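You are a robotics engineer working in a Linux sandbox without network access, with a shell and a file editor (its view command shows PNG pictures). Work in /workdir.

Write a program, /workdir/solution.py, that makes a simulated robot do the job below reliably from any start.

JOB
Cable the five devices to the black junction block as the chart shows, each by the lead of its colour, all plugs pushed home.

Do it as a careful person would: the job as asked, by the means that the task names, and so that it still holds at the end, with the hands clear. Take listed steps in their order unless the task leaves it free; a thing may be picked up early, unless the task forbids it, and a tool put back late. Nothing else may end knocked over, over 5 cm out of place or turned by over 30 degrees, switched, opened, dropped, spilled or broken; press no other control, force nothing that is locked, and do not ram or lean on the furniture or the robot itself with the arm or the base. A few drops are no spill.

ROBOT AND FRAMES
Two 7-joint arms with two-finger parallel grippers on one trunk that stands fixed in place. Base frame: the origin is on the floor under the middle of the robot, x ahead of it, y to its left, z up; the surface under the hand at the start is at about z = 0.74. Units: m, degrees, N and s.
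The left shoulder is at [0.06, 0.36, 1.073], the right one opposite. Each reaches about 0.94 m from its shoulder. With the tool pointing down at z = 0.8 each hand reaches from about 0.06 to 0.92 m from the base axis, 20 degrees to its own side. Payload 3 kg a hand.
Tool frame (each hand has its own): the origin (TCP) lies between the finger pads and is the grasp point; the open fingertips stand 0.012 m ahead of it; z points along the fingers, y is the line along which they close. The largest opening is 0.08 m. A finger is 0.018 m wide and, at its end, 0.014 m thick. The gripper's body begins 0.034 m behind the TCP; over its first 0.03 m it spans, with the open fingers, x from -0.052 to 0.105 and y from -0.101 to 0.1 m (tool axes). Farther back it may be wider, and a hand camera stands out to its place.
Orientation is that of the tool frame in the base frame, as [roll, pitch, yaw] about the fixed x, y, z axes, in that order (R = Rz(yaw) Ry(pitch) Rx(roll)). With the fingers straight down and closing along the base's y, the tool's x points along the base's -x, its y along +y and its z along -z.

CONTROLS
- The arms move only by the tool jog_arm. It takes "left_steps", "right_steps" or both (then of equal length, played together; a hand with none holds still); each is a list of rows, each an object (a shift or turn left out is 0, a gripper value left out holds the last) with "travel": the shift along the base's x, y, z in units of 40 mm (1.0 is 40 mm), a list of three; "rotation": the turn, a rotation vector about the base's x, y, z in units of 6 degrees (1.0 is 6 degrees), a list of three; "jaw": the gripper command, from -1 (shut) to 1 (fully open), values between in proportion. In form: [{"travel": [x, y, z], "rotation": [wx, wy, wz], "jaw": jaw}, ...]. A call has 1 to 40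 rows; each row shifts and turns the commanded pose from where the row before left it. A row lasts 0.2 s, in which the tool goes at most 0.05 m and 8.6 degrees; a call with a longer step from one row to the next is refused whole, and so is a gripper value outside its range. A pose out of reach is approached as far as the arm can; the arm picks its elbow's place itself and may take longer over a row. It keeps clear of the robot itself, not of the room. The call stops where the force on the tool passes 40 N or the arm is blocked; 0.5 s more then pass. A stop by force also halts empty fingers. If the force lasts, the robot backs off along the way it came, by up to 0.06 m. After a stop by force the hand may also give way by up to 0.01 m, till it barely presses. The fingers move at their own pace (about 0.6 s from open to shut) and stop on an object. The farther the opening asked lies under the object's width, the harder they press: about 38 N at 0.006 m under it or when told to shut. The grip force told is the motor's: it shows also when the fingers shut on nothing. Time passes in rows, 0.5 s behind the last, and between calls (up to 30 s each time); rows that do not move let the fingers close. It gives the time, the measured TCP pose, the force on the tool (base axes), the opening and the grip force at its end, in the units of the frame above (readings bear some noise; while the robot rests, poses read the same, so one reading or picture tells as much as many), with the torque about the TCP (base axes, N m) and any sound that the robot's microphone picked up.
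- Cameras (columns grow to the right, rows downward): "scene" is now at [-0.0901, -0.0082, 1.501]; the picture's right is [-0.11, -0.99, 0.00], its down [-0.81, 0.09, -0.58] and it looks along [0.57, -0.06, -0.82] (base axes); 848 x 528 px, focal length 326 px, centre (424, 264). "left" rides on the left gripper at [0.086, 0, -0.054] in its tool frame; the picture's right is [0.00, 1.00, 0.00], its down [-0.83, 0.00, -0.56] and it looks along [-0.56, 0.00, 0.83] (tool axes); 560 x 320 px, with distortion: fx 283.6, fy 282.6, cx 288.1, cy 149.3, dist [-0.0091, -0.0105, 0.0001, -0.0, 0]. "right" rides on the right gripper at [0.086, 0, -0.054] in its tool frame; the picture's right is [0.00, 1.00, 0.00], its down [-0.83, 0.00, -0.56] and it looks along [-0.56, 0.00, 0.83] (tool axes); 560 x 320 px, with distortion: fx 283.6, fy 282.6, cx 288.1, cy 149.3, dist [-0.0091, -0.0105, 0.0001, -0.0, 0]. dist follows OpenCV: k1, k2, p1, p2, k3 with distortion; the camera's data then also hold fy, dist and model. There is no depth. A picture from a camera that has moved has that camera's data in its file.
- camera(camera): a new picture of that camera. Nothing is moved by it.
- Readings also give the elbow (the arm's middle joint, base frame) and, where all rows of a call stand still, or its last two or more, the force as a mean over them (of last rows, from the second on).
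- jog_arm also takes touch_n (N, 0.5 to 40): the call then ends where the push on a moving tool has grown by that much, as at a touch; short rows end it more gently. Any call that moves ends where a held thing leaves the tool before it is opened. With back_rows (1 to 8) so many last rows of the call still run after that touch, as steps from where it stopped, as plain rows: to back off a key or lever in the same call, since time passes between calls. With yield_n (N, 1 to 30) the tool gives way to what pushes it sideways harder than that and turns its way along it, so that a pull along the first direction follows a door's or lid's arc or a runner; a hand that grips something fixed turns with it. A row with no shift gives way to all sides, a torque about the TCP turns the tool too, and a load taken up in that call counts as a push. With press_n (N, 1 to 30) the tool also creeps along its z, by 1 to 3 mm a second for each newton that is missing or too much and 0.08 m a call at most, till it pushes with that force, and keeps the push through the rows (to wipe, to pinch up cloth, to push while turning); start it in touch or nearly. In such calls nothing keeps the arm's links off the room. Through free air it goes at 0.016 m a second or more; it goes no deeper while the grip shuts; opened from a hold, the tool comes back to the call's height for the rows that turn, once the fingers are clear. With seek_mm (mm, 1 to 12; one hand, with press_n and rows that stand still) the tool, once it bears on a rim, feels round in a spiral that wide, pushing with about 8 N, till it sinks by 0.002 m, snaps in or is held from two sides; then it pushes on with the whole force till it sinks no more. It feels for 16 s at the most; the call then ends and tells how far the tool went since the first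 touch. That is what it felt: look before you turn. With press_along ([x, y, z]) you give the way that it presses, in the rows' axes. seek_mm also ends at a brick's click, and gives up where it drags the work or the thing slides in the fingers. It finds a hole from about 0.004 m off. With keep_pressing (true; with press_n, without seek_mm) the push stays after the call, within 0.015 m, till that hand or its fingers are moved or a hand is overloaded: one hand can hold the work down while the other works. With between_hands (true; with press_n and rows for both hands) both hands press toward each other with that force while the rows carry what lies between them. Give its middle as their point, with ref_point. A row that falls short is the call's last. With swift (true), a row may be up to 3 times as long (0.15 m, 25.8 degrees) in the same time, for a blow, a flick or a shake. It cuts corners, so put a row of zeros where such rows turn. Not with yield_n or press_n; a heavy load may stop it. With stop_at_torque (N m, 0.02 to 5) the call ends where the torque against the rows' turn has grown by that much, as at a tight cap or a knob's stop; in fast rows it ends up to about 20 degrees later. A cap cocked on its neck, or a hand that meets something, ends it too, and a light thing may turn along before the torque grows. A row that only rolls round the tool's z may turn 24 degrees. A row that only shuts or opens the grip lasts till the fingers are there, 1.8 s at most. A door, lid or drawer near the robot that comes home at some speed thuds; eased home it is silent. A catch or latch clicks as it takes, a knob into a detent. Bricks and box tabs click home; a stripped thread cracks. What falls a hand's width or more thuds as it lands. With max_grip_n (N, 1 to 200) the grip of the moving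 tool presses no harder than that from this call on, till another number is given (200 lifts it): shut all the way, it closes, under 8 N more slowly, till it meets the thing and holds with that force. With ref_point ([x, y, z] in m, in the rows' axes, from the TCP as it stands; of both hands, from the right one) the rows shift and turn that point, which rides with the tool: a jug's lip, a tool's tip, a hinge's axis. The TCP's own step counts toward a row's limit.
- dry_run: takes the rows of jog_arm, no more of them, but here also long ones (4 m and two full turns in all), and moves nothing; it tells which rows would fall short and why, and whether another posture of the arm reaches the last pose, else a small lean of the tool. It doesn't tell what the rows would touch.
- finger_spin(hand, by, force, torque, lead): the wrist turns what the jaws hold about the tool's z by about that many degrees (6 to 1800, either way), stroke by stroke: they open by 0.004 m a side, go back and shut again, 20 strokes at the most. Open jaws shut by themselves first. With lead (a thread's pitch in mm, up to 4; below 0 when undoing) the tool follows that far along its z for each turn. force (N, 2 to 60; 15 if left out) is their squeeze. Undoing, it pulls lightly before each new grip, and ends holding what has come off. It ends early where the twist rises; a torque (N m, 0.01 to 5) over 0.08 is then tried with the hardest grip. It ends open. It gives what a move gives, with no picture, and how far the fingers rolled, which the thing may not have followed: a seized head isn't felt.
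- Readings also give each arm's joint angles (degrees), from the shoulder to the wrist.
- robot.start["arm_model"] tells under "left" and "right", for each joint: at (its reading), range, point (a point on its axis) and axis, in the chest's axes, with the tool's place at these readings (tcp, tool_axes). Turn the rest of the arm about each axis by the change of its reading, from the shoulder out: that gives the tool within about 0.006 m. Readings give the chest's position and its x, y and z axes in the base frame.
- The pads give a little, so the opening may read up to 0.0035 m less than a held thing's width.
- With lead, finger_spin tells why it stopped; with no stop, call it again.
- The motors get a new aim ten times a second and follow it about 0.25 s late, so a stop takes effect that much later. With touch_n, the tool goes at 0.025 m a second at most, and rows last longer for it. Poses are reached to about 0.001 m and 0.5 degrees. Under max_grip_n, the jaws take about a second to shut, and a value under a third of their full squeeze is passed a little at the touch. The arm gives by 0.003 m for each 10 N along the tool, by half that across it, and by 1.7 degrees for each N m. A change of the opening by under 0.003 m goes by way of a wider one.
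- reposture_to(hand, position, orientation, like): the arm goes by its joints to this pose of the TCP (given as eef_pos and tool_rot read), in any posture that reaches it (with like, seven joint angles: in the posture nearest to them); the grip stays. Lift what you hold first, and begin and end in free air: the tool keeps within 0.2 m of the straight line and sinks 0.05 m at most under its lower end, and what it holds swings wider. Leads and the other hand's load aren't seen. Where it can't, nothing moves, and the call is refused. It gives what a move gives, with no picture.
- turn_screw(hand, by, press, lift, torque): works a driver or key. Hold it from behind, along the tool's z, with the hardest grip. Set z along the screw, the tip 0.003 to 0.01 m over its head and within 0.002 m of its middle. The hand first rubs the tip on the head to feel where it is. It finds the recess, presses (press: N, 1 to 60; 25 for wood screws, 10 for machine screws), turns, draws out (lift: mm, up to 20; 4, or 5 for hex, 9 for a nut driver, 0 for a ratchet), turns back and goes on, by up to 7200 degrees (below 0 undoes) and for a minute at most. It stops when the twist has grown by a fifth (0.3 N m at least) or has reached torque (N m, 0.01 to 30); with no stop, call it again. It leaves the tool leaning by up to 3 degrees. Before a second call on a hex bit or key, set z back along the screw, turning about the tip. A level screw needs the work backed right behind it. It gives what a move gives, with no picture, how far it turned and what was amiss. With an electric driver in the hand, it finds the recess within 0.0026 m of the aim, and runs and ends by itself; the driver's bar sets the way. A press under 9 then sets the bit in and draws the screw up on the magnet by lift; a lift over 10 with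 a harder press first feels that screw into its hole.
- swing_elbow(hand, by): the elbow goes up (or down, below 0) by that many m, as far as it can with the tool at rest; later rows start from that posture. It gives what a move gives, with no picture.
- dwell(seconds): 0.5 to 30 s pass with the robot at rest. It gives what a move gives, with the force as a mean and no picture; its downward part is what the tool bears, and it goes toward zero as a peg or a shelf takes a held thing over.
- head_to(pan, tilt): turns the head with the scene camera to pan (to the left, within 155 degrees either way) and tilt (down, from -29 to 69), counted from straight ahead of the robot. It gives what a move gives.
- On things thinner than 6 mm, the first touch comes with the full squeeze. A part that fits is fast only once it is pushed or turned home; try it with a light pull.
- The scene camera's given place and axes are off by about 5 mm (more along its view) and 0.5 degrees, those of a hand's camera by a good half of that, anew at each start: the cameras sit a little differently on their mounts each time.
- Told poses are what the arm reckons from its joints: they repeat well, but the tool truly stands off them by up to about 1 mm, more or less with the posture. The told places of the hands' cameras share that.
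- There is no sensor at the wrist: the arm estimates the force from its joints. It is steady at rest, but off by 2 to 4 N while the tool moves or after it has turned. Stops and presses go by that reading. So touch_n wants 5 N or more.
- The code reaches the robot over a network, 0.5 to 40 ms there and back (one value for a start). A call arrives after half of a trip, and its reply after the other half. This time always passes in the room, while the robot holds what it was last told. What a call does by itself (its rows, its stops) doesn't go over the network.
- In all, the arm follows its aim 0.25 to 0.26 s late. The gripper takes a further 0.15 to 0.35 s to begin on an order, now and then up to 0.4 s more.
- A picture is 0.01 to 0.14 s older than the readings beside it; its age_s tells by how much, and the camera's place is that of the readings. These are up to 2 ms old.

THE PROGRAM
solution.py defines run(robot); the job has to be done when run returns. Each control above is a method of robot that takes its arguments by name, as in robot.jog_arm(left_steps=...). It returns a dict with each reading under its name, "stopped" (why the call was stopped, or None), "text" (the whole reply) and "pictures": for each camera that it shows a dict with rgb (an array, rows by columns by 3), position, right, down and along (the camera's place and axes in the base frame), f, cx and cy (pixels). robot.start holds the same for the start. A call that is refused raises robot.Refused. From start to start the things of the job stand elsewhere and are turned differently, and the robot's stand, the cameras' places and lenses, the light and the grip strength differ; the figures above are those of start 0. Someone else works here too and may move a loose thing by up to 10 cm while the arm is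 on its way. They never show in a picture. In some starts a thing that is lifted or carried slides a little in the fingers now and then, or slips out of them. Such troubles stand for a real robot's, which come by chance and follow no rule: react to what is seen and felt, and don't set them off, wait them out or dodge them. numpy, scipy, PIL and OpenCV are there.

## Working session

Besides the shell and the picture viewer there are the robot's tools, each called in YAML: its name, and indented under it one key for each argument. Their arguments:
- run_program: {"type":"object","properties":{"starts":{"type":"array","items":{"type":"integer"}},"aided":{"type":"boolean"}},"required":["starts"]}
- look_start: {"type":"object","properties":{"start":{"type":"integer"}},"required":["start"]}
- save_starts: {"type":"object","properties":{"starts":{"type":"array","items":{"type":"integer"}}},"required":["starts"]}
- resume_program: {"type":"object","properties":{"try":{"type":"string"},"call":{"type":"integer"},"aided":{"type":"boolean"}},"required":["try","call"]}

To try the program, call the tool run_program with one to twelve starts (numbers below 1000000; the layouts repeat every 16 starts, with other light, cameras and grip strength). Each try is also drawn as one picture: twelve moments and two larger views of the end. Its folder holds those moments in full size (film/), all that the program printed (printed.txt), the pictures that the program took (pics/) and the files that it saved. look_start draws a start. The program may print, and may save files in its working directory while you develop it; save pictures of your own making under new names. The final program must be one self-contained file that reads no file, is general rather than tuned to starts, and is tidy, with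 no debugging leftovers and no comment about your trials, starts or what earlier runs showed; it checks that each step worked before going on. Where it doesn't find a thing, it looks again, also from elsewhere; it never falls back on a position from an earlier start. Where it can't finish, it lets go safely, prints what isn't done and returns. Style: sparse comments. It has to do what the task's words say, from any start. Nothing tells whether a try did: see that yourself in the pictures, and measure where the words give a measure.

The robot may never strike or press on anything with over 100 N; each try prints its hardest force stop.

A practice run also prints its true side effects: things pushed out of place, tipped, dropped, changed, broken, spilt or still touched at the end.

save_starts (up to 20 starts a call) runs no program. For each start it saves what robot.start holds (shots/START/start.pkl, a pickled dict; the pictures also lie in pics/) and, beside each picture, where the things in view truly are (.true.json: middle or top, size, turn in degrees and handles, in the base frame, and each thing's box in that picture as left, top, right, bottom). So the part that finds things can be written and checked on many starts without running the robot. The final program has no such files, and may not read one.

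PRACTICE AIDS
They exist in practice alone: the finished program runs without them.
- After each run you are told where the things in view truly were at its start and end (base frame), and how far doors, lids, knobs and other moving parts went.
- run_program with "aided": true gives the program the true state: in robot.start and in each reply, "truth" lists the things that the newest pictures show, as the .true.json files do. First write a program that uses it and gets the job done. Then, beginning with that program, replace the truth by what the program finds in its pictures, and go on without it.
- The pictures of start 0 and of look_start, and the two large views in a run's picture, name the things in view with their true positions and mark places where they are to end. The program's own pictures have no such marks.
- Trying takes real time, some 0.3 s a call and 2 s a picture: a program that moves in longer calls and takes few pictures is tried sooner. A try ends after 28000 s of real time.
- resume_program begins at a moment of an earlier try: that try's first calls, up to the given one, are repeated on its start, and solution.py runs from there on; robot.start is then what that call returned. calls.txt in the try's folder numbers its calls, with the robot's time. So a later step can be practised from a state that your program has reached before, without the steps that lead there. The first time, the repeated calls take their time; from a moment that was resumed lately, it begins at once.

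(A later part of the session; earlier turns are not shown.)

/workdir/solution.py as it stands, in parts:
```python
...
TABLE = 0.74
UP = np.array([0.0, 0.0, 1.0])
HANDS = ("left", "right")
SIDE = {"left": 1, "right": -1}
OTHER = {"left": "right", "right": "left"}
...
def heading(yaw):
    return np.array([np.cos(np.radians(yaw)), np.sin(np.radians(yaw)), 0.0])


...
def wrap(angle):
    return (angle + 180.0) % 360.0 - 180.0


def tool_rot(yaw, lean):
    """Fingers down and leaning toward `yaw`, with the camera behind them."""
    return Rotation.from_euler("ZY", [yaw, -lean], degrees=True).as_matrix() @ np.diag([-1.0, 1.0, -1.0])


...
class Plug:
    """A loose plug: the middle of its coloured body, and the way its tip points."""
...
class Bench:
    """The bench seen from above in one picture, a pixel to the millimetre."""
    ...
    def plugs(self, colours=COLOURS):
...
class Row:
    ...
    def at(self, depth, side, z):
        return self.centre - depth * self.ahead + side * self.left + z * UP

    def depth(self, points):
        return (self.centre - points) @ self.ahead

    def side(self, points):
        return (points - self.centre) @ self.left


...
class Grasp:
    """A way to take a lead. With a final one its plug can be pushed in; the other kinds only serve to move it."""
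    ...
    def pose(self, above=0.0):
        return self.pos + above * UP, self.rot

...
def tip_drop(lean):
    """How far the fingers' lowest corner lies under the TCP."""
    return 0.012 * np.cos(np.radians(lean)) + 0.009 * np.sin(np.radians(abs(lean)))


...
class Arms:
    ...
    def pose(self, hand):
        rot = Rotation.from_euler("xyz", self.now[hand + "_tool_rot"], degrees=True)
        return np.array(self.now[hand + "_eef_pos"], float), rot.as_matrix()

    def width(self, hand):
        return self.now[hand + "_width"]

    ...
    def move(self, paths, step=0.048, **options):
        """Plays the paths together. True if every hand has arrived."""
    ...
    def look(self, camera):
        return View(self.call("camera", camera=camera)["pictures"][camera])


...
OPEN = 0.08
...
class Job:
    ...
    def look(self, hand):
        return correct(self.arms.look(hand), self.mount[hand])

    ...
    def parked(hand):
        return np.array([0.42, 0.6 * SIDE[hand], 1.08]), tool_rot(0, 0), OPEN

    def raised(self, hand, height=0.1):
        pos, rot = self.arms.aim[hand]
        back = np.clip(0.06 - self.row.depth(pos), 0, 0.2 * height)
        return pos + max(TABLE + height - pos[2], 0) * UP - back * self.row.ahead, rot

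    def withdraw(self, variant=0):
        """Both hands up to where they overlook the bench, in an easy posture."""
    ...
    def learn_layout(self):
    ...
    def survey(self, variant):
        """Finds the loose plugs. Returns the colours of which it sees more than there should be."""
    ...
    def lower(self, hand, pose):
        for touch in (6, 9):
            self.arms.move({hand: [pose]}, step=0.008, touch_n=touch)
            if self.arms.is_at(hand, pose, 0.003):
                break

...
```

View /workdir/tmp/a.png

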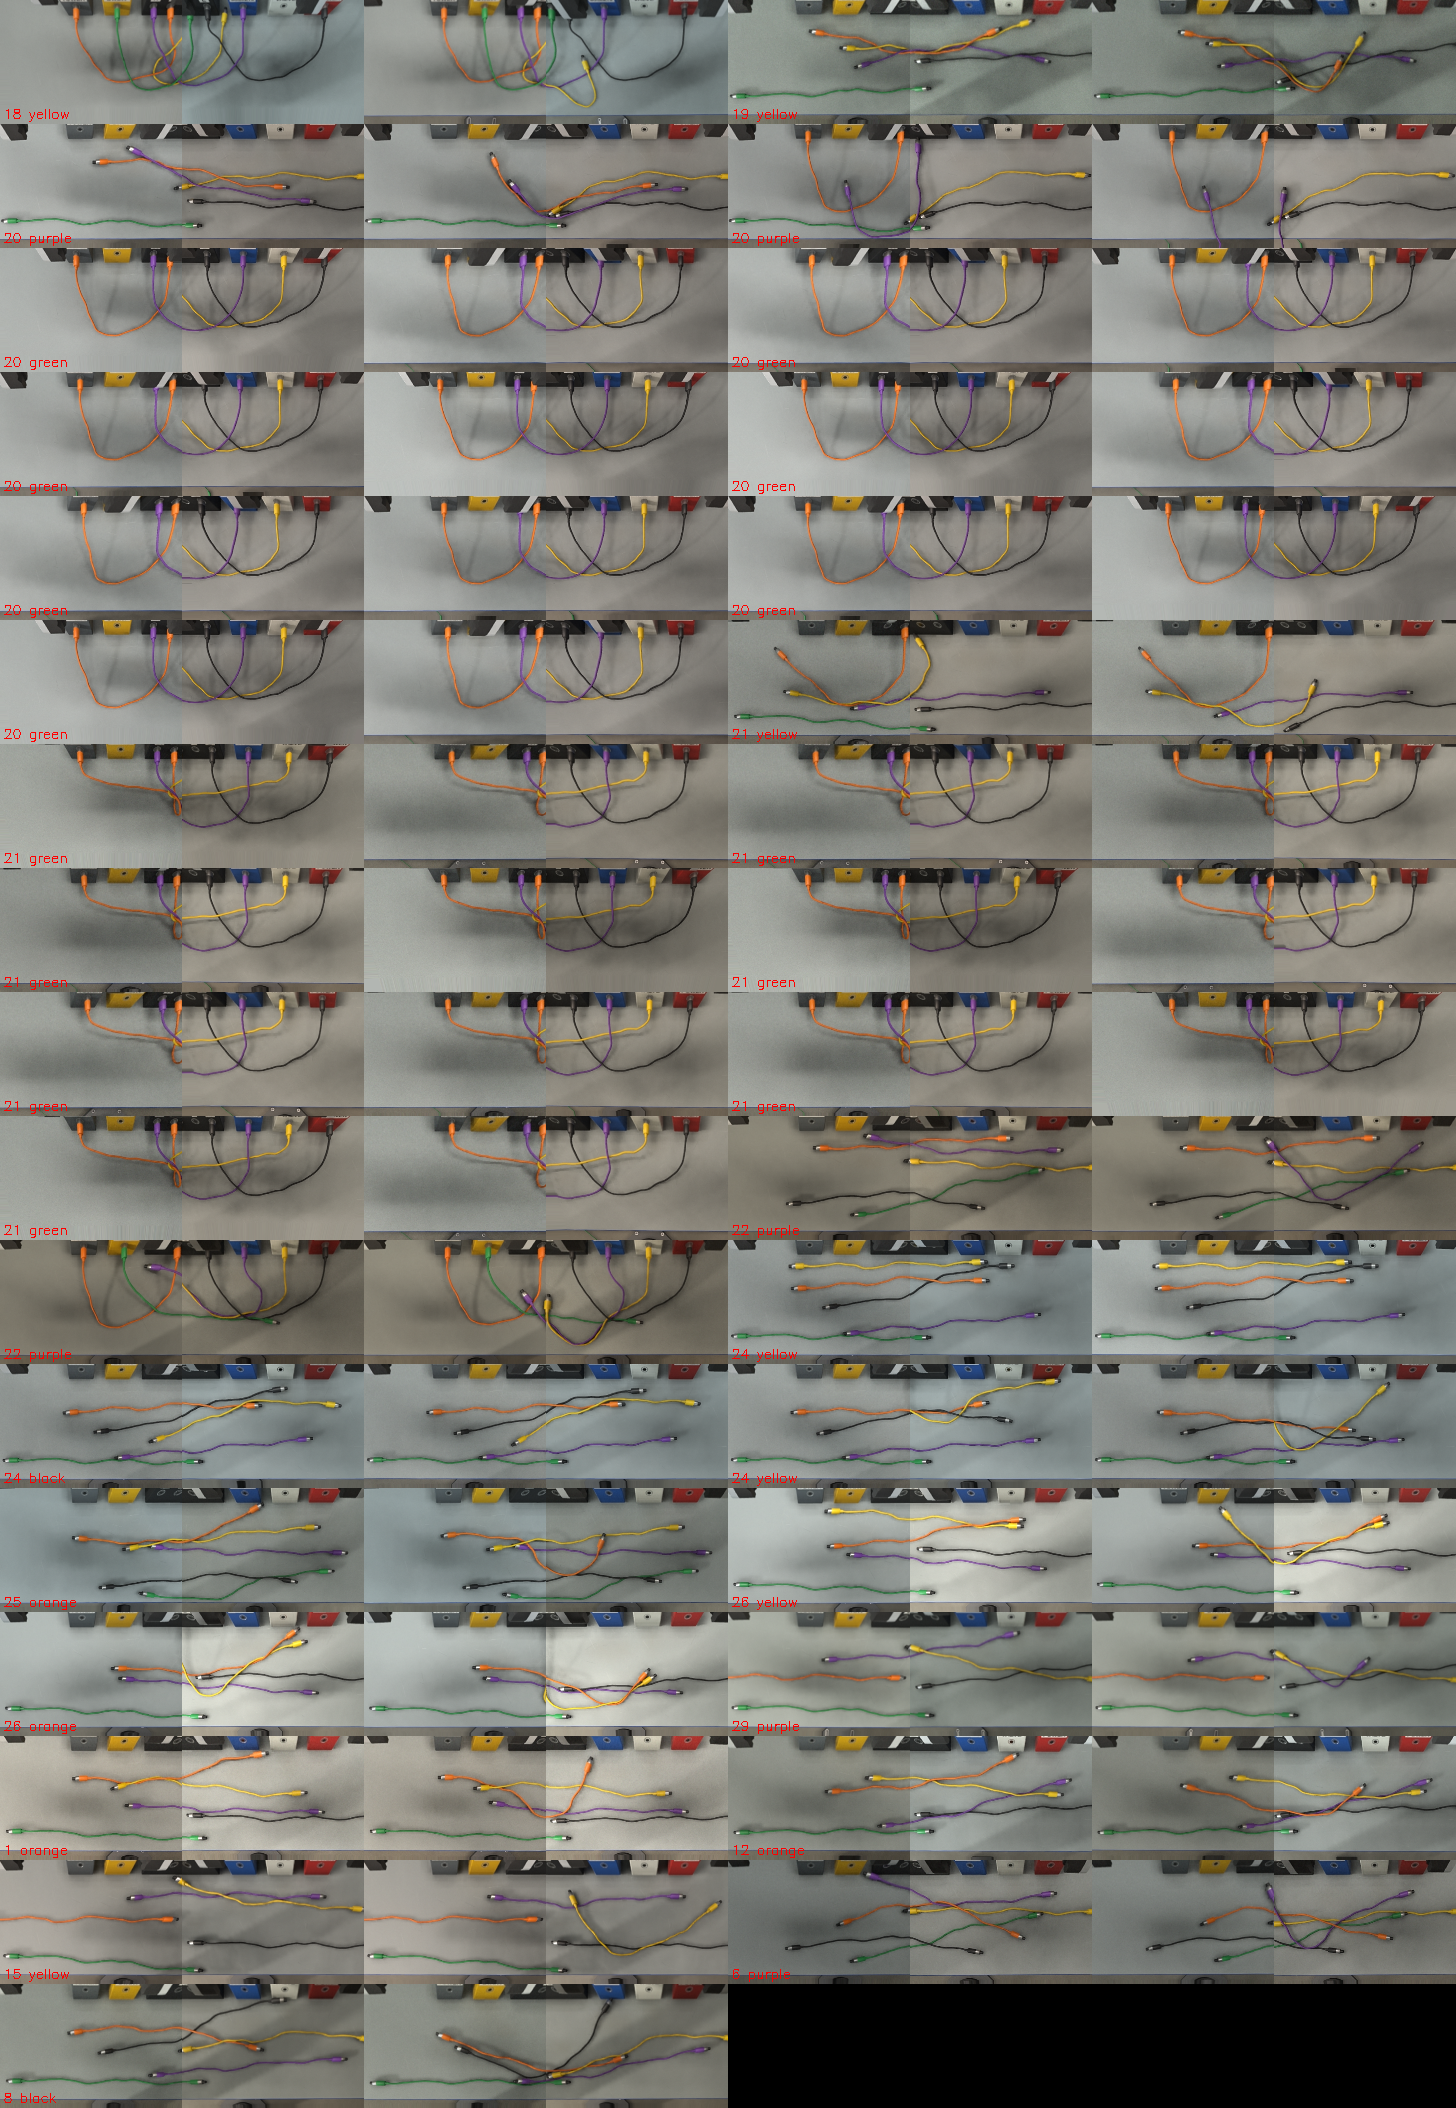

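```bash
cd /workdir; cat > exp3.py <<'E'


import json
def pinch(plug, fam, lean, a, b):
    yaw = min((wrap(plug.yaw + t) for t in (90, -90)), key=abs)
    centre = plug.pos * [1, 1, 0] + TABLE * UP + 0.009 * plug.way
    L = np.radians(lean)
    if fam == 'T':   # a: back edge distance (mm), b: roll
        edge = 0.0075 + a / 1000 / np.cos(L) - 0.0225 * np.sin(np.radians(b))
        g = Grasp("ends", centre - 0.002 * heading(yaw) + (edge + 0.012 / np.cos(L) - 0.002 * np.tan(L)) * UP, yaw, lean, 0.066, 0)
        g.rot = Rotation.from_rotvec(b * plug.left, degrees=True).as_matrix() @ g.rot
        return g
    # a: front corner from the axis at the back pad (mm), b: yaw toward the nose
    sign = np.sign(np.cross(plug.way, heading(yaw))[2])
    out = a / 1000 + 0.012 * np.sin(L) + 0.009 * np.cos(L) - 0.0225 * np.sin(np.radians(b))
    return Grasp("ends", centre - out * heading(yaw) + (0.0008 + tip_drop(lean)) * UP, yaw + sign * b, lean, 0.066, 0)

def run(robot):
    job = Job(robot); arms = job.arms
    job.learn_layout(); job.survey(0)
    rng = np.random.default_rng(int(abs(robot.start['left_eef_pos'][0]) * 1e4))
    trials = [('T', 26, a, b) for a in (3.8, 4.8, 5.8) for b in (5, 9)] + [('S', l, a, b) for l in (12, 20, 26) for a in (1, 3.5) for b in (7, 14)]
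    res = []
    for hand in HANDS:
        plug = max((p for p in job.loose if p.colour == 'orange'), key=lambda p: SIDE[hand] * p.pos[1])
        home = Plug(plug.colour, plug.pos.copy(), plug.yaw)
        def find(at):
            arms.move({hand: [job.raised(hand, 0.06), (at.pos + 0.112 * UP, tool_rot(0, 4), OPEN)], OTHER[hand]: [job.parked(OTHER[hand])]})
            d, u = job.row.depth(at.pos), job.row.side(at.pos)
            ps = Bench(job.look(hand), job.row, (d - 0.07, d + 0.07), (u - 0.08, u + 0.08)).plugs([at.colour])
            return ps[0] if ps else None
        for k in rng.permutation(len(trials)):
            plug = find(home)
            if plug is None: break
            if res and res[-1].get('was') is not None:
                was = res[-1].pop('was'); res[-1]['moved'] = [round(1000 * float(x), 1) for x in ((plug.pos - was.pos) @ job.row.ahead, (plug.pos - was.pos) @ was.way)] + [round(wrap(plug.yaw - was.yaw))]
            g = pinch(plug, *trials[k]); r = dict(t=trials[k], hand=hand); res.append(r)
            arms.move({hand: [(*g.pose(0.06), g.opening), g.pose(0.02)]})
            job.lower(hand, g.pose()); r['dz'] = round(1000 * (arms.pose(hand)[0][2] - g.pos[2]), 1); g.pos = arms.pose(hand)[0]
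            arms.move({hand: [0.0]}, max_grip_n=12); r['w1'] = arms.width(hand)
            cv2.imwrite('p%02d.jpg' % len(res), arms.look(hand).rgb[:, :, ::-1])
            if r['w1'] > 0.024:
                turn = Rotation.from_euler("z", home.yaw - plug.yaw, degrees=True).as_matrix()
                pos, rot = home.pos + turn @ (g.pos - plug.pos), turn @ g.rot
                arms.move({hand: [g.pose(0.022), (g.pos + 0.025 * UP - 0.06 * job.row.ahead, g.rot), (pos + 0.022 * UP, rot), (pos + 0.01 * UP, rot)]}, step=0.03)
                r['w2'] = arms.width(hand)
                if r['w2'] > 0.02: job.lower(hand, (pos, rot))
            else: r['was'] = plug
            arms.move({hand: [0.066]})
        res[-1].pop('was', None); job.withdraw(); job.survey(0)
    json.dump(res, open('res.json', 'w'), default=str)
    print(len(res))
E
cat src/*.py exp3.py > solution.py; python -m py_compile solution.py
```

```text
(no output)
```

run_program:
  starts: [0,7,13,23]

```text
start 0: the program ran to its end; ended at 486 s after 351 calls; force stops 0; side effects: none; picture: runs/020_start0/film.png
truly, at the start (base frame, m): orange lead middle [0.429, 0.075, 0.743]; orange plug middle [0.422, 0.347, 0.747], turned -179.0 degrees; orange plug middle [0.435, -0.197, 0.747], turned -179.0 degrees; green lead middle [0.309, -0.09, 0.743]; green plug middle [0.297, 0.182, 0.747], turned -177.0 degrees; green plug middle [0.322, -0.361, 0.747], turned -177.0 degrees; purple lead middle [0.377, 0.017, 0.743]; purple plug middle [0.376, 0.289, 0.747], turned -180.0 degrees; purple plug middle [0.379, -0.255, 0.747], turned -180.0 degrees; yellow lead middle [0.485, 0.113, 0.743]; yellow plug middle [0.495, 0.384, 0.747], turned 178.0 degrees; yellow plug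 middle [0.474, -0.159, 0.747], turned 178.0 degrees; black lead middle [0.34, 0.029, 0.743]; black plug middle [0.341, 0.301, 0.747], turned 180.0 degrees; black plug middle [0.34, -0.243, 0.747], turned 180.0 degrees; cabling chart middle [0.809, 0.095, 0.918], turned -83.0 degrees
truly, at the end (base frame, m): orange lead middle [0.418, 0.077, 0.743]; orange plug middle [0.422, 0.349, 0.748], turned 175.0 degrees; orange plug middle [0.437, -0.194, 0.748], turned -177.0 degrees; green lead middle [0.309, -0.09, 0.743]; green plug middle [0.297, 0.182, 0.747], turned -177.0 degrees; green plug middle [0.322, -0.361, 0.747], turned -177.0 degrees; purple lead middle [0.378, 0.017, 0.743]; purple plug middle [0.376, 0.289, 0.748], turned -180.0 degrees; purple plug middle [0.379, -0.255, 0.748], turned -180.0 degrees; yellow lead middle [0.485, 0.113, 0.743]; yellow plug middle [0.495, 0.384, 0.747], turned 178.0 degrees; yellow plug middle [0.474, -0.159, 0.747], turned 178.0 degrees; black lead middle [0.34, 0.029, 0.743]; black plug middle [0.341, 0.301, 0.747], turned 180.0 degrees; black plug middle [0.34, -0.243, 0.747], turned 180.0 degrees
36

start 7: the program ran to its end; ended at 470 s after 348 calls; force stops 0; side effects: none; picture: runs/020_start7/film.png
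truly, at the start (base frame, m): orange lead middle [0.445, 0.068, 0.743]; orange plug middle [0.448, 0.34, 0.747], turned 179.0 degrees; orange plug middle [0.441, -0.204, 0.747], turned 179.0 degrees; green lead middle [0.291, -0.063, 0.743]; green plug middle [0.295, 0.209, 0.747], turned 179.0 degrees; green plug middle [0.288, -0.335, 0.747], turned 179.0 degrees; purple lead middle [0.389, -0.14, 0.743]; purple plug middle [0.365, 0.131, 0.747], turned -175.0 degrees; purple plug middle [0.412, -0.411, 0.747], turned -175.0 degrees; yellow lead middle [0.503, -0.15, 0.743]; yellow plug middle [0.513, 0.122, 0.747], turned 178.0 degrees; yellow plug middle [0.493, -0.421, 0.747], turned 178.0 degrees; black lead middle [0.348, 0.094, 0.743]; black plug middle [0.368, 0.365, 0.747], turned 176.0 degrees; black plug middle [0.327, -0.177, 0.747], turned 176.0 degrees; cabling chart middle [0.806, -0.113, 0.918], turned -93.0 degrees
truly, at the end (base frame, m): orange lead middle [0.448, 0.074, 0.743]; orange plug middle [0.446, 0.345, 0.748], turned 177.0 degrees; orange plug middle [0.488, -0.195, 0.748], turned -169.0 degrees; green lead middle [0.291, -0.063, 0.743]; green plug middle [0.295, 0.209, 0.747], turned 179.0 degrees; green plug middle [0.288, -0.335, 0.747], turned 179.0 degrees; purple lead middle [0.389, -0.14, 0.743]; purple plug middle [0.365, 0.131, 0.747], turned -175.0 degrees; purple plug middle [0.412, -0.411, 0.747], turned -175.0 degrees; yellow lead middle [0.503, -0.155, 0.743]; yellow plug middle [0.512, 0.117, 0.748], turned 177.0 degrees; yellow plug middle [0.49, -0.428, 0.748], turned 176.0 degrees; black lead middle [0.348, 0.094, 0.743]; black plug middle [0.368, 0.365, 0.747], turned 176.0 degrees; black plug middle [0.327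, -0.177, 0.747], turned 176.0 degrees
36

start 13: the program ran to its end; ended at 403 s after 294 calls; force stops 3, the hardest at 40 N; side effects: none; picture: runs/020_start13/film.png
truly, at the start (base frame, m): orange lead middle [0.463, -0.017, 0.743]; orange plug middle [0.454, 0.255, 0.747], turned -179.0 degrees; orange plug middle [0.481, -0.288, 0.747], turned -175.0 degrees; green lead middle [0.359, -0.201, 0.743]; green plug middle [0.357, 0.071, 0.747], turned -179.0 degrees; green plug middle [0.362, -0.473, 0.747], turned -179.0 degrees; purple lead middle [0.544, -0.021, 0.743]; purple plug middle [0.5, 0.245, 0.747], turned -177.0 degrees; purple plug middle [0.568, -0.288, 0.747], turned 175.0 degrees; yellow lead middle [0.531, -0.176, 0.744]; yellow plug middle [0.548, 0.094, 0.747], turned -178.0 degrees; yellow plug middle [0.523, -0.446, 0.747], turned -177.0 degrees; black lead middle [0.437, -0.191, 0.743]; black plug middle [0.405, 0.079, 0.747], turned -173.0 degrees; black plug middle [0.475, -0.461, 0.747], turned -171.0 degrees
truly, at the end (base frame, m): orange lead middle [0.434, -0.014, 0.745]; orange plug middle [0.449, 0.258, 0.748], turned 177.0 degrees; orange plug middle [0.427, -0.286, 0.748], turned -178.0 degrees; green lead middle [0.359, -0.201, 0.743]; green plug middle [0.357, 0.071, 0.747], turned -179.0 degrees; green plug middle [0.362, -0.473, 0.747], turned -179.0 degrees; purple lead middle [0.544, -0.021, 0.743]; purple plug middle [0.5, 0.245, 0.747], turned -177.0 degrees; purple plug middle [0.568, -0.288, 0.747], turned 175.0 degrees; yellow lead middle [0.531, -0.176, 0.744]; yellow plug middle [0.548, 0.094, 0.747], turned -178.0 degrees; yellow plug middle [0.523, -0.447, 0.748],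 turned -177.0 degrees; black lead middle [0.437, -0.191, 0.743]; black plug middle [0.405, 0.079, 0.748], turned -173.0 degrees; black plug middle [0.475, -0.461, 0.748], turned -171.0 degrees
30

start 23: the program ran to its end; ended at 447 s after 346 calls; force stops 0; side effects: none; picture: runs/020_start23/film.png
truly, at the start (base frame, m): orange lead middle [0.445, 0.068, 0.743]; orange plug middle [0.448, 0.34, 0.747], turned 179.0 degrees; orange plug middle [0.441, -0.204, 0.747], turned 179.0 degrees; green lead middle [0.291, -0.063, 0.743]; green plug middle [0.295, 0.209, 0.747], turned 179.0 degrees; green plug middle [0.288, -0.335, 0.747], turned 179.0 degrees; purple lead middle [0.389, -0.14, 0.743]; purple plug middle [0.365, 0.131, 0.747], turned -175.0 degrees; purple plug middle [0.412, -0.411, 0.747], turned -175.0 degrees; yellow lead middle [0.503, -0.15, 0.743]; yellow plug middle [0.513, 0.122, 0.747], turned 178.0 degrees; yellow plug middle [0.493, -0.421, 0.747], turned 178.0 degrees; black lead middle [0.348, 0.094, 0.743]; black plug middle [0.368, 0.365, 0.747], turned 176.0 degrees; black plug middle [0.327, -0.177, 0.747], turned 176.0 degrees; cabling chart middle [0.806, -0.113, 0.918], turned -93.0 degrees
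truly, at the end (base frame, m): orange lead middle [0.43, 0.05, 0.743]; orange plug middle [0.452, 0.321, 0.748], turned 171.0 degrees; orange plug middle [0.443, -0.221, 0.748], turned -177.0 degrees; green lead middle [0.291, -0.063, 0.743]; green plug middle [0.295, 0.209, 0.747], turned 179.0 degrees; green plug middle [0.288, -0.335, 0.747], turned 179.0 degrees; purple lead middle [0.389, -0.139, 0.743]; purple plug middle [0.365, 0.132, 0.748], turned -175.0 degrees; purple plug middle [0.412, -0.41, 0.748], turned -175.0 degrees; yellow lead middle [0.503, -0.15, 0.743]; yellow plug middle [0.513, 0.122, 0.747], turned 178.0 degrees; yellow plug middle [0.493, -0.421, 0.747], turned 178.0 degrees; black lead middle [0.348, 0.094, 0.743]; black plug middle [0.368, 0.365, 0.747], turned 176.0 degrees; black plug middle [0.327, -0.177, 0.747], turned 176.0 degrees
36
```

```bash
cd /workdir && ls runs | tail -20 && cat exp3.py && wc -l src/*.py
```

```text
017_start3
017_start6
017_start8
017_start9
019_start16
019_start18
019_start19
019_start20
019_start21
019_start22
019_start23
019_start24
019_start25
019_start26
019_start27
019_start29
020_start0
020_start13
020_start23
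020_start7


import json
def pinch(plug, fam, lean, a, b):
    yaw = min((wrap(plug.yaw + t) for t in (90, -90)), key=abs)
    centre = plug.pos * [1, 1, 0] + TABLE * UP + 0.009 * plug.way
    L = np.radians(lean)
    if fam == 'T':   # a: back edge distance (mm), b: roll
        edge = 0.0075 + a / 1000 / np.cos(L) - 0.0225 * np.sin(np.radians(b))
        g = Grasp("ends", centre - 0.002 * heading(yaw) + (edge + 0.012 / np.cos(L) - 0.002 * np.tan(L)) * UP, yaw, lean, 0.066, 0)
        g.rot = Rotation.from_rotvec(b * plug.left, degrees=True).as_matrix() @ g.rot
        return g
    # a: front corner from the axis at the back pad (mm), b: yaw toward the nose
    sign = np.sign(np.cross(plug.way, heading(yaw))[2])
    out = a / 1000 + 0.012 * np.sin(L) + 0.009 * np.cos(L) - 0.0225 * np.sin(np.radians(b))
    return Grasp("ends", centre - out * heading(yaw) + (0.0008 + tip_drop(lean)) * UP, yaw + sign * b, lean, 0.066, 0)

def run(robot):
    job = Job(robot); arms = job.arms
    job.learn_layout(); job.survey(0)
    rng = np.random.default_rng(int(abs(robot.start['left_eef_pos'][0]) * 1e4))
    trials = [('T', 26, a, b) for a in (3.8, 4.8, 5.8) for b in (5, 9)] + [('S', l, a, b) for l in (12, 20, 26) for a in (1, 3.5) for b in (7, 14)]
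    res = []
    for hand in HANDS:
        plug = max((p for p in job.loose if p.colour == 'orange'), key=lambda p: SIDE[hand] * p.pos[1])
        home = Plug(plug.colour, plug.pos.copy(), plug.yaw)
        def find(at):
            arms.move({hand: [job.raised(hand, 0.06), (at.pos + 0.112 * UP, tool_rot(0, 4), OPEN)], OTHER[hand]: [job.parked(OTHER[hand])]})
            d, u = job.row.depth(at.pos), job.row.side(at.pos)
            ps = Bench(job.look(hand), job.row, (d - 0.07, d + 0.07), (u - 0.08, u + 0.08)).plugs([at.colour])
            return ps[0] if ps else None
        for k in rng.permutation(len(trials)):
            plug = find(home)
            if plug is None: break
            if res and res[-1].get('was') is not None:
                was = res[-1].pop('was'); res[-1]['moved'] = [round(1000 * float(x), 1) for x in ((plug.pos - was.pos) @ job.row.ahead, (plug.pos - was.pos) @ was.way)] + [round(wrap(plug.yaw - was.yaw))]
            g = pinch(plug, *trials[k]); r = dict(t=trials[k], hand=hand); res.append(r)
            arms.move({hand: [(*g.pose(0.06), g.opening), g.pose(0.02)]})
            job.lower(hand, g.pose()); r['dz'] = round(1000 * (arms.pose(hand)[0][2] - g.pos[2]), 1); g.pos = arms.pose(hand)[0]
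            arms.move({hand: [0.0]}, max_grip_n=12); r['w1'] = arms.width(hand)
            cv2.imwrite('p%02d.jpg' % len(res), arms.look(hand).rgb[:, :, ::-1])
            if r['w1'] > 0.024:
                turn = Rotation.from_euler("z", home.yaw - plug.yaw, degrees=True).as_matrix()
                pos, rot = home.pos + turn @ (g.pos - plug.pos), turn @ g.rot
                arms.move({hand: [g.pose(0.022), (g.pos + 0.025 * UP - 0.06 * job.row.ahead, g.rot), (pos + 0.022 * UP, rot), (pos + 0.01 * UP, rot)]}, step=0.03)
                r['w2'] = arms.width(hand)
                if r['w2'] > 0.02: job.lower(hand, (pos, rot))
            else: r['was'] = plug
            arms.move({hand: [0.066]})
        res[-1].pop('was', None); job.withdraw(); job.survey(0)
    json.dump(res, open('res.json', 'w'), default=str)
    print(len(res))
   84 src/a_geom.py
   76 src/b_chart.py
   34 src/b_mount.py
  142 src/b_plugs.py
  114 src/b_row.py
  118 src/b_zgrasp.py
   92 src/c_arms.py
  463 src/d_job.py
 1123 total
```

```bash
cd /workdir && cat src/a_geom.py src/b_zgrasp.py src/c_arms.py
```

```text
import collections
import itertools

import cv2
import numpy as np
from scipy import ndimage, optimize
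from scipy.spatial.transform import Rotation

TABLE = 0.74
UP = np.array([0.0, 0.0, 1.0])
HANDS = ("left", "right")
SIDE = {"left": 1, "right": -1}
OTHER = {"left": "right", "right": "left"}


def unit(v):
    return np.asarray(v, float) / np.linalg.norm(v)


def heading(yaw):
    return np.array([np.cos(np.radians(yaw)), np.sin(np.radians(yaw)), 0.0])


def yaw_of(v):
    return float(np.degrees(np.arctan2(v[1], v[0])))


def wrap(angle):
    return (angle + 180.0) % 360.0 - 180.0


def tool_rot(yaw, lean):
    """Fingers down and leaning toward `yaw`, with the camera behind them."""
    return Rotation.from_euler("ZY", [yaw, -lean], degrees=True).as_matrix() @ np.diag([-1.0, 1.0, -1.0])


class View:
    """A picture with its camera."""

    def __init__(self, pic):
        self.rgb = np.ascontiguousarray(pic["rgb"])
        self.pos = np.array(pic["position"], float)
        self.axes = np.array([pic["right"], pic["down"], pic["along"]], float)
        self.focal = np.array([pic["f"], pic.get("fy", pic["f"])], float)
        self.centre = np.array([pic["cx"], pic["cy"]], float)
        self.k = np.array(pic.get("dist", [0.0, 0.0]), float)[:2]
        self.hidden = np.zeros(self.rgb.shape[:2], np.uint8)

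    def stretch(self, xy):
        r2 = np.minimum((xy ** 2).sum(-1, keepdims=True), 2.5)
        return 1 + self.k[0] * r2 + self.k[1] * r2 ** 2

    def project(self, points):
        c = (np.asarray(points) - self.pos) @ self.axes.T
        xy = c[..., :2] / np.maximum(c[..., 2:], 1e-4)
        return xy * self.stretch(xy) * self.focal + self.centre

    def ray(self, uv):
        seen = xy = (np.asarray(uv, float) - self.centre) / self.focal
        for _ in range(4):
            xy = seen / self.stretch(xy)
        return unit(np.append(xy, 1.0) @ self.axes)

    def sample(self, points):
        """Colours at a grid of points, and which of them the picture shows."""
        uv = self.project(points).astype(np.float32)
        rgb = cv2.remap(self.rgb, uv, None, cv2.INTER_LINEAR, borderMode=cv2.BORDER_REPLICATE)
        hidden = cv2.remap(self.hidden, uv, None, cv2.INTER_NEAREST, borderValue=1)
        return rgb.astype(np.float32), hidden == 0


def grid(origin, down, right, rows, cols):
    """Points of a plane: origin + rows[i] * down + cols[j] * right."""
    return origin + np.asarray(rows)[:, None, None] * down + np.asarray(cols)[None, :, None] * right


def disc(size):
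    return cv2.getStructuringElement(cv2.MORPH_ELLIPSE, (size, size))


def box_mean(image, r0, r1, c0, c1):
    """At each pixel, the mean over rows r0..r1 and columns c0..c1 counted from it."""
    mean = cv2.blur(image, (c1 - c0 + 1, r1 - r0 + 1), borderType=cv2.BORDER_REPLICATE)
    return ndimage.shift(mean, (-((r0 + r1 + 1) // 2), -((c0 + c1 + 1) // 2)), order=0, mode="nearest")


TIP = 0.034
NOSE_IN = 0.0115


def hand_shape(opening):
    """Points on the fingers, and on the rest of the hand, in the tool's frame."""
    fingers = [(x, side * (opening / 2 + y), z) for x in (-0.009, 0.009) for side in (1, -1)
               for y, z in ((0, 0.012), (0.014, 0.012), (0, -0.01), (0.016, -0.01), (0.012, -0.022), (0.028, -0.022))]
    body = [(x, y, z) for x in (-0.022, 0.0, 0.028) for y in np.arange(-0.1, 0.101, 0.01) for z in (-0.034, -0.1)]
    boxes = [(x, y, z) for x, z in ((-0.052, -0.046), (-0.052, -0.085), (0.06, -0.04), (0.094, -0.048)) for y in (-0.018, 0, 0.018)]
    return np.array(fingers), np.array(body + boxes)


def collides(pos, rot, opening, row, sockets):
    fingers, rest = (pos + part @ rot.T for part in hand_shape(opening))
    points = np.vstack([fingers, rest])
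    depth, side, height = row.depth(points), row.side(points), points[:, 2] - TABLE
    sides = [s.side for s in sockets]
    along_row = (side < max(sides) + 0.05) & (side > min(sides) - 0.05)
    hit = along_row & (((depth < 0.002) & (height < 0.083)) | ((depth < -0.0095) & (height < 0.225)))
    for socket in sockets:
        if socket.home:
            hit |= (np.abs(side - socket.side) < 0.01) & (height < np.interp(depth, (0.04, 0.05, 0.08, 0.081), (0.051, 0.046, 0.04, -1)))
    return bool(hit.any() or rest[:, 2].min() < TABLE + 0.016)


class Grasp:
    """A way to take a lead. With a final one its plug can be pushed in; the other kinds only serve to move it."""

    WIDTHS = {"final": (0.0122, 0.0156), "side": (0.011, 0.018), "ends": (0.024, 0.05), "cable": (0.0015, 0.008)}

    def __init__(self, kind, pos, yaw, lean, opening, cost):
        self.kind, self.pos, self.yaw, self.lean, self.opening, self.cost = kind, pos, wrap(yaw), lean, opening, cost
        self.rot = tool_rot(yaw, lean)
        self.final = kind == "final"
        self.width = None

    def pose(self, above=0.0):
        return self.pos + above * UP, self.rot

    def holds(self, width):
        return self.WIDTHS[self.kind][0] < width < self.WIDTHS[self.kind][1]


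def tip_drop(lean):
    """How far the fingers' lowest corner lies under the TCP."""
    return 0.012 * np.cos(np.radians(lean)) + 0.009 * np.sin(np.radians(abs(lean)))


class Surroundings:
    """How high other leads lie around a plug, in mm."""

    def __init__(self, bench, plug, others):
        self.bench = bench
        offset = bench.points - plug.pos
        along, across = offset @ plug.way, np.abs(offset @ plug.left)
        own = (along > -0.075) & (along < TIP + 0.006) & (across < np.interp(along, (-0.075, -0.022), (0.02, 0.012)))
        tinted = {colour: bench.shares[colour] > 0.5 for colour in TINTS}
        lying = np.any([mask & ~(own & (colour == plug.colour)) for colour, mask in tinted.items()], 0)
        # Dark patches count as the black lead only if they reach beyond the shadows under the others.
        dark = cv2.morphologyEx((bench.shares["black"] > 0.7).astype(np.uint8), cv2.MORPH_OPEN, disc(3)) > 0
        dark &= ~(own & (((along > 0.02) & (across < 0.008)) | (plug.colour == "black")))
        shaded = own | (cv2.dilate(np.any(list(tinted.values()), 0).astype(np.uint8), disc(11)) > 0)
        count, labels = cv2.connectedComponents(dark.astype(np.uint8))
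        lying |= dark & (np.bincount(labels[~shaded & (bench.shares["black"] > 0.9)], minlength=count) > 20)[labels]
        self.height = 5 * cv2.morphologyEx(lying.astype(np.float32), cv2.MORPH_OPEN, np.ones((2, 2)))
        for other in others:
            outline = [other.pos + a * other.way + b * other.left for a, b in
                       ((-0.014, -0.008), (0.025, -0.008), (TIP, -0.005), (TIP, 0.005), (0.025, 0.008), (-0.014, 0.008))]
            cv2.fillPoly(self.height, [bench.pixel(np.array(outline)).astype(np.int32)], 15)

    def amounts(self, centre, yaw, along, across, above=0):
        """Square centimetres covered higher than that, to the left and to the right of a line."""
        strips = [grid(centre, heading(yaw), heading(yaw + turn), np.arange(*along, 0.001), np.arange(*across, 0.001)) for turn in (90, -90)]
        return np.array([(self.bench.read(self.height, strip) > above + 1).sum() / 100 for strip in strips])


def side_grasps(plug, around):
    """Fingers beside the plug. If they come down askew, the plug turns as they shut."""
    crossed = around.amounts(plug.pos, plug.yaw, (-0.016, 0.026), (0, 0.014)).min() > 0.15
    hemmed_in = around.amounts(plug.pos, plug.yaw, (-0.016, 0.008), (0, 0.014)).sum() > 0.7
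    for kind, turn, lean, shifts, base in (("final", 0, 20, (-0.003, -0.007), max(2.0 * crossed, 0.5 * hemmed_in)), ("side", 0, 4, (0, -0.006, 0.007, 0.014), 1.0),
                                           ("side", 0, 24, (0,), 1.2), ("side", 180, 4, (0, 0.007), 1.3)):
        for shift, skew in itertools.product(shifts, (0, 12, 24) if kind == "final" else (0, 20, 38)):
            yaw = wrap(plug.yaw + turn)
            yaw -= np.clip(yaw, -skew, skew)
            opening = 0.027 + 0.0004 * skew
            centre = plug.pos * [1, 1, 0] + TABLE * UP + shift * plug.way
            under = lambda start, end, above=0: around.amounts(centre, yaw, (-0.012, 0.012), (start, end), above).sum()
            cost = base + skew / 40 + 20 * abs(shift - shifts[0]) + 3 * under(0, opening / 2 + 0.016, 10) + 2 * under(0, 0.006)
            over_cable = under(0.006, opening / 2 + 0.015) > 0.15
            gap = 0.0048 if over_cable else 0.0012
            yield Grasp(kind, centre + (gap + tip_drop(lean)) * UP, yaw, lean, opening, cost + 0.3 * over_cable + 1.4 * hemmed_in)


def end_grasps(plug, around):
    """Fingertips on the plug's nose and on its back, above the cable: this fits in close to the devices."""
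    for turn, skew, (lean, short) in itertools.product((90, -90), (0, 10, 20), ((12, 0), (20, 0), (26, 0.002), (30, 0.004), (-25, 0))):
        yaw = wrap(plug.yaw + turn)
        yaw -= np.clip(yaw, -skew, skew)
        centre = plug.pos * [1, 1, 0] + TABLE * UP + 0.009 * plug.way
        cost = 1.6 + abs(lean - 10) / 100 + 2.1 * (lean > 20) + skew / 20 + abs(yaw) / 300
        cost += 1.5 * around.amounts(centre, yaw, (-0.01, 0.012), (0.016, 0.048), 10).sum()
        rise = 0.0097 + 0.012 / np.cos(np.radians(lean)) - short * np.tan(np.radians(lean))
        grasp = Grasp("ends", centre - short * heading(yaw) + rise * UP, yaw, lean, 0.066, cost)
        grasp.rot = Rotation.from_rotvec(5 * plug.left, degrees=True).as_matrix() @ grasp.rot
        yield grasp


def cable_grasps(spot, around):
    clutter = around.amounts(spot.pos, spot.yaw, (-0.015, 0.015), (0, 0.03)).sum()
    for turn, skew, lean in itertools.product((0, 180), (0, 25, 45), (4, 22, -22)):
        yaw = wrap(spot.yaw + turn)
        yaw -= np.clip(yaw, -skew, skew)
        pos = spot.pos * [1, 1, 0] + (TABLE + 0.0003 + tip_drop(lean)) * UP
        yield Grasp("cable", pos, yaw, lean, 0.024 + 0.0004 * skew, clutter + skew / 50 + abs(lean - 4) / 100 + abs(yaw) / 300)


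class Arms:
    """Moves the hands along paths and keeps the latest readings.

    A path lists poses (position, rotation, and optionally an opening to take on the way) and bare openings.
    """

    def __init__(self, robot):
        self.robot = robot
        self.now = robot.start
        self.aim = {hand: self.pose(hand) for hand in HANDS}
        self.sounds = collections.Counter()

    def call(self, name, **arguments):
        reply = getattr(self.robot, name)(**arguments)
        self.sounds.update(sound for sound in ("snap", "pop") if sound in str(reply.get("heard")))
        return reply

    def pose(self, hand):
        rot = Rotation.from_euler("xyz", self.now[hand + "_tool_rot"], degrees=True)
        return np.array(self.now[hand + "_eef_pos"], float), rot.as_matrix()

    def width(self, hand):
        return self.now[hand + "_width"]

    def joints(self, hand):
        return np.array(self.now[hand + "_joint angles"])

    def rows(self, hand, path, step):
        pos, rot = self.aim[hand]
        rows = []
        for item in path:
            if np.isscalar(item):
                rows.append({"jaw": item / 0.04 - 1})
                continue
            shift = item[0] - pos
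            spin = Rotation.from_matrix(item[1] @ rot.T).as_rotvec(degrees=True)
            n = int(max(np.linalg.norm(shift) / step, np.linalg.norm(spin) / (175 * max(step, 0.02)))) + 1
            jaw = {"jaw": item[2] / 0.04 - 1} if len(item) > 2 else {}
            rows += [{"travel": list(shift / n / 0.04), "rotation": list(spin / n / 6), **jaw}] * n
            pos, rot = item[:2]
        return rows

    def calls(self, paths, step):
        plans = {hand: self.rows(hand, path, step) for hand, path in paths.items()}
        length = max(map(len, plans.values()))
        return [{hand + "_steps": (rows + [{}] * length)[first:min(first + 40, length)] for hand, rows in plans.items()}
                for first in range(0, length, 40)]

    def note(self, reply, goals=None):
        self.now = reply
        for hand in HANDS:
            pos, rot = self.pose(hand)
            goal = (goals or {}).get(hand, self.aim[hand])
            if reply["stopped"] or not self.is_at(hand, goal):
                self.aim[hand] = pos, rot
            else:
                self.aim[hand] = (pos + goal[0]) / 2, Rotation.from_matrix([rot, goal[1]]).mean().as_matrix()
        return reply

    def move(self, paths, step=0.048, **options):
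        """Plays the paths together. True if every hand has arrived."""
        for steps in self.calls(paths, step):
            reply = self.call("jog_arm", **steps, **options)
            if reply["stopped"]:
                break
        goals = {hand: item for hand, path in paths.items() for item in path if not np.isscalar(item)}
        self.note(reply, goals)
        return not reply["stopped"] and all(self.is_at(hand, goal) for hand, goal in goals.items())

    def can_follow(self, paths):
        try:
            return "fall short" not in self.call("dry_run", **self.calls(paths, 0.5)[0])["text"]
        except self.robot.Refused:
            return False

    def reposture(self, hand, pose, like):
        angles = Rotation.from_matrix(pose[1]).as_euler("xyz", degrees=True)
        try:
            self.note(self.call("reposture_to", hand=hand, position=list(pose[0]), orientation=list(angles), like=list(like)))
        except self.robot.Refused:
            return False
        self.aim[hand] = self.pose(hand)
        return self.is_at(hand, pose)

    def is_at(self, hand, goal, within=0.004):
        pos, rot = self.pose(hand)
        return np.linalg.norm(pos - goal[0]) < within and Rotation.from_matrix(rot @ goal[1].T).magnitude() < 12 * within

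    def look(self, camera):
        return View(self.call("camera", camera=camera)["pictures"][camera])
```

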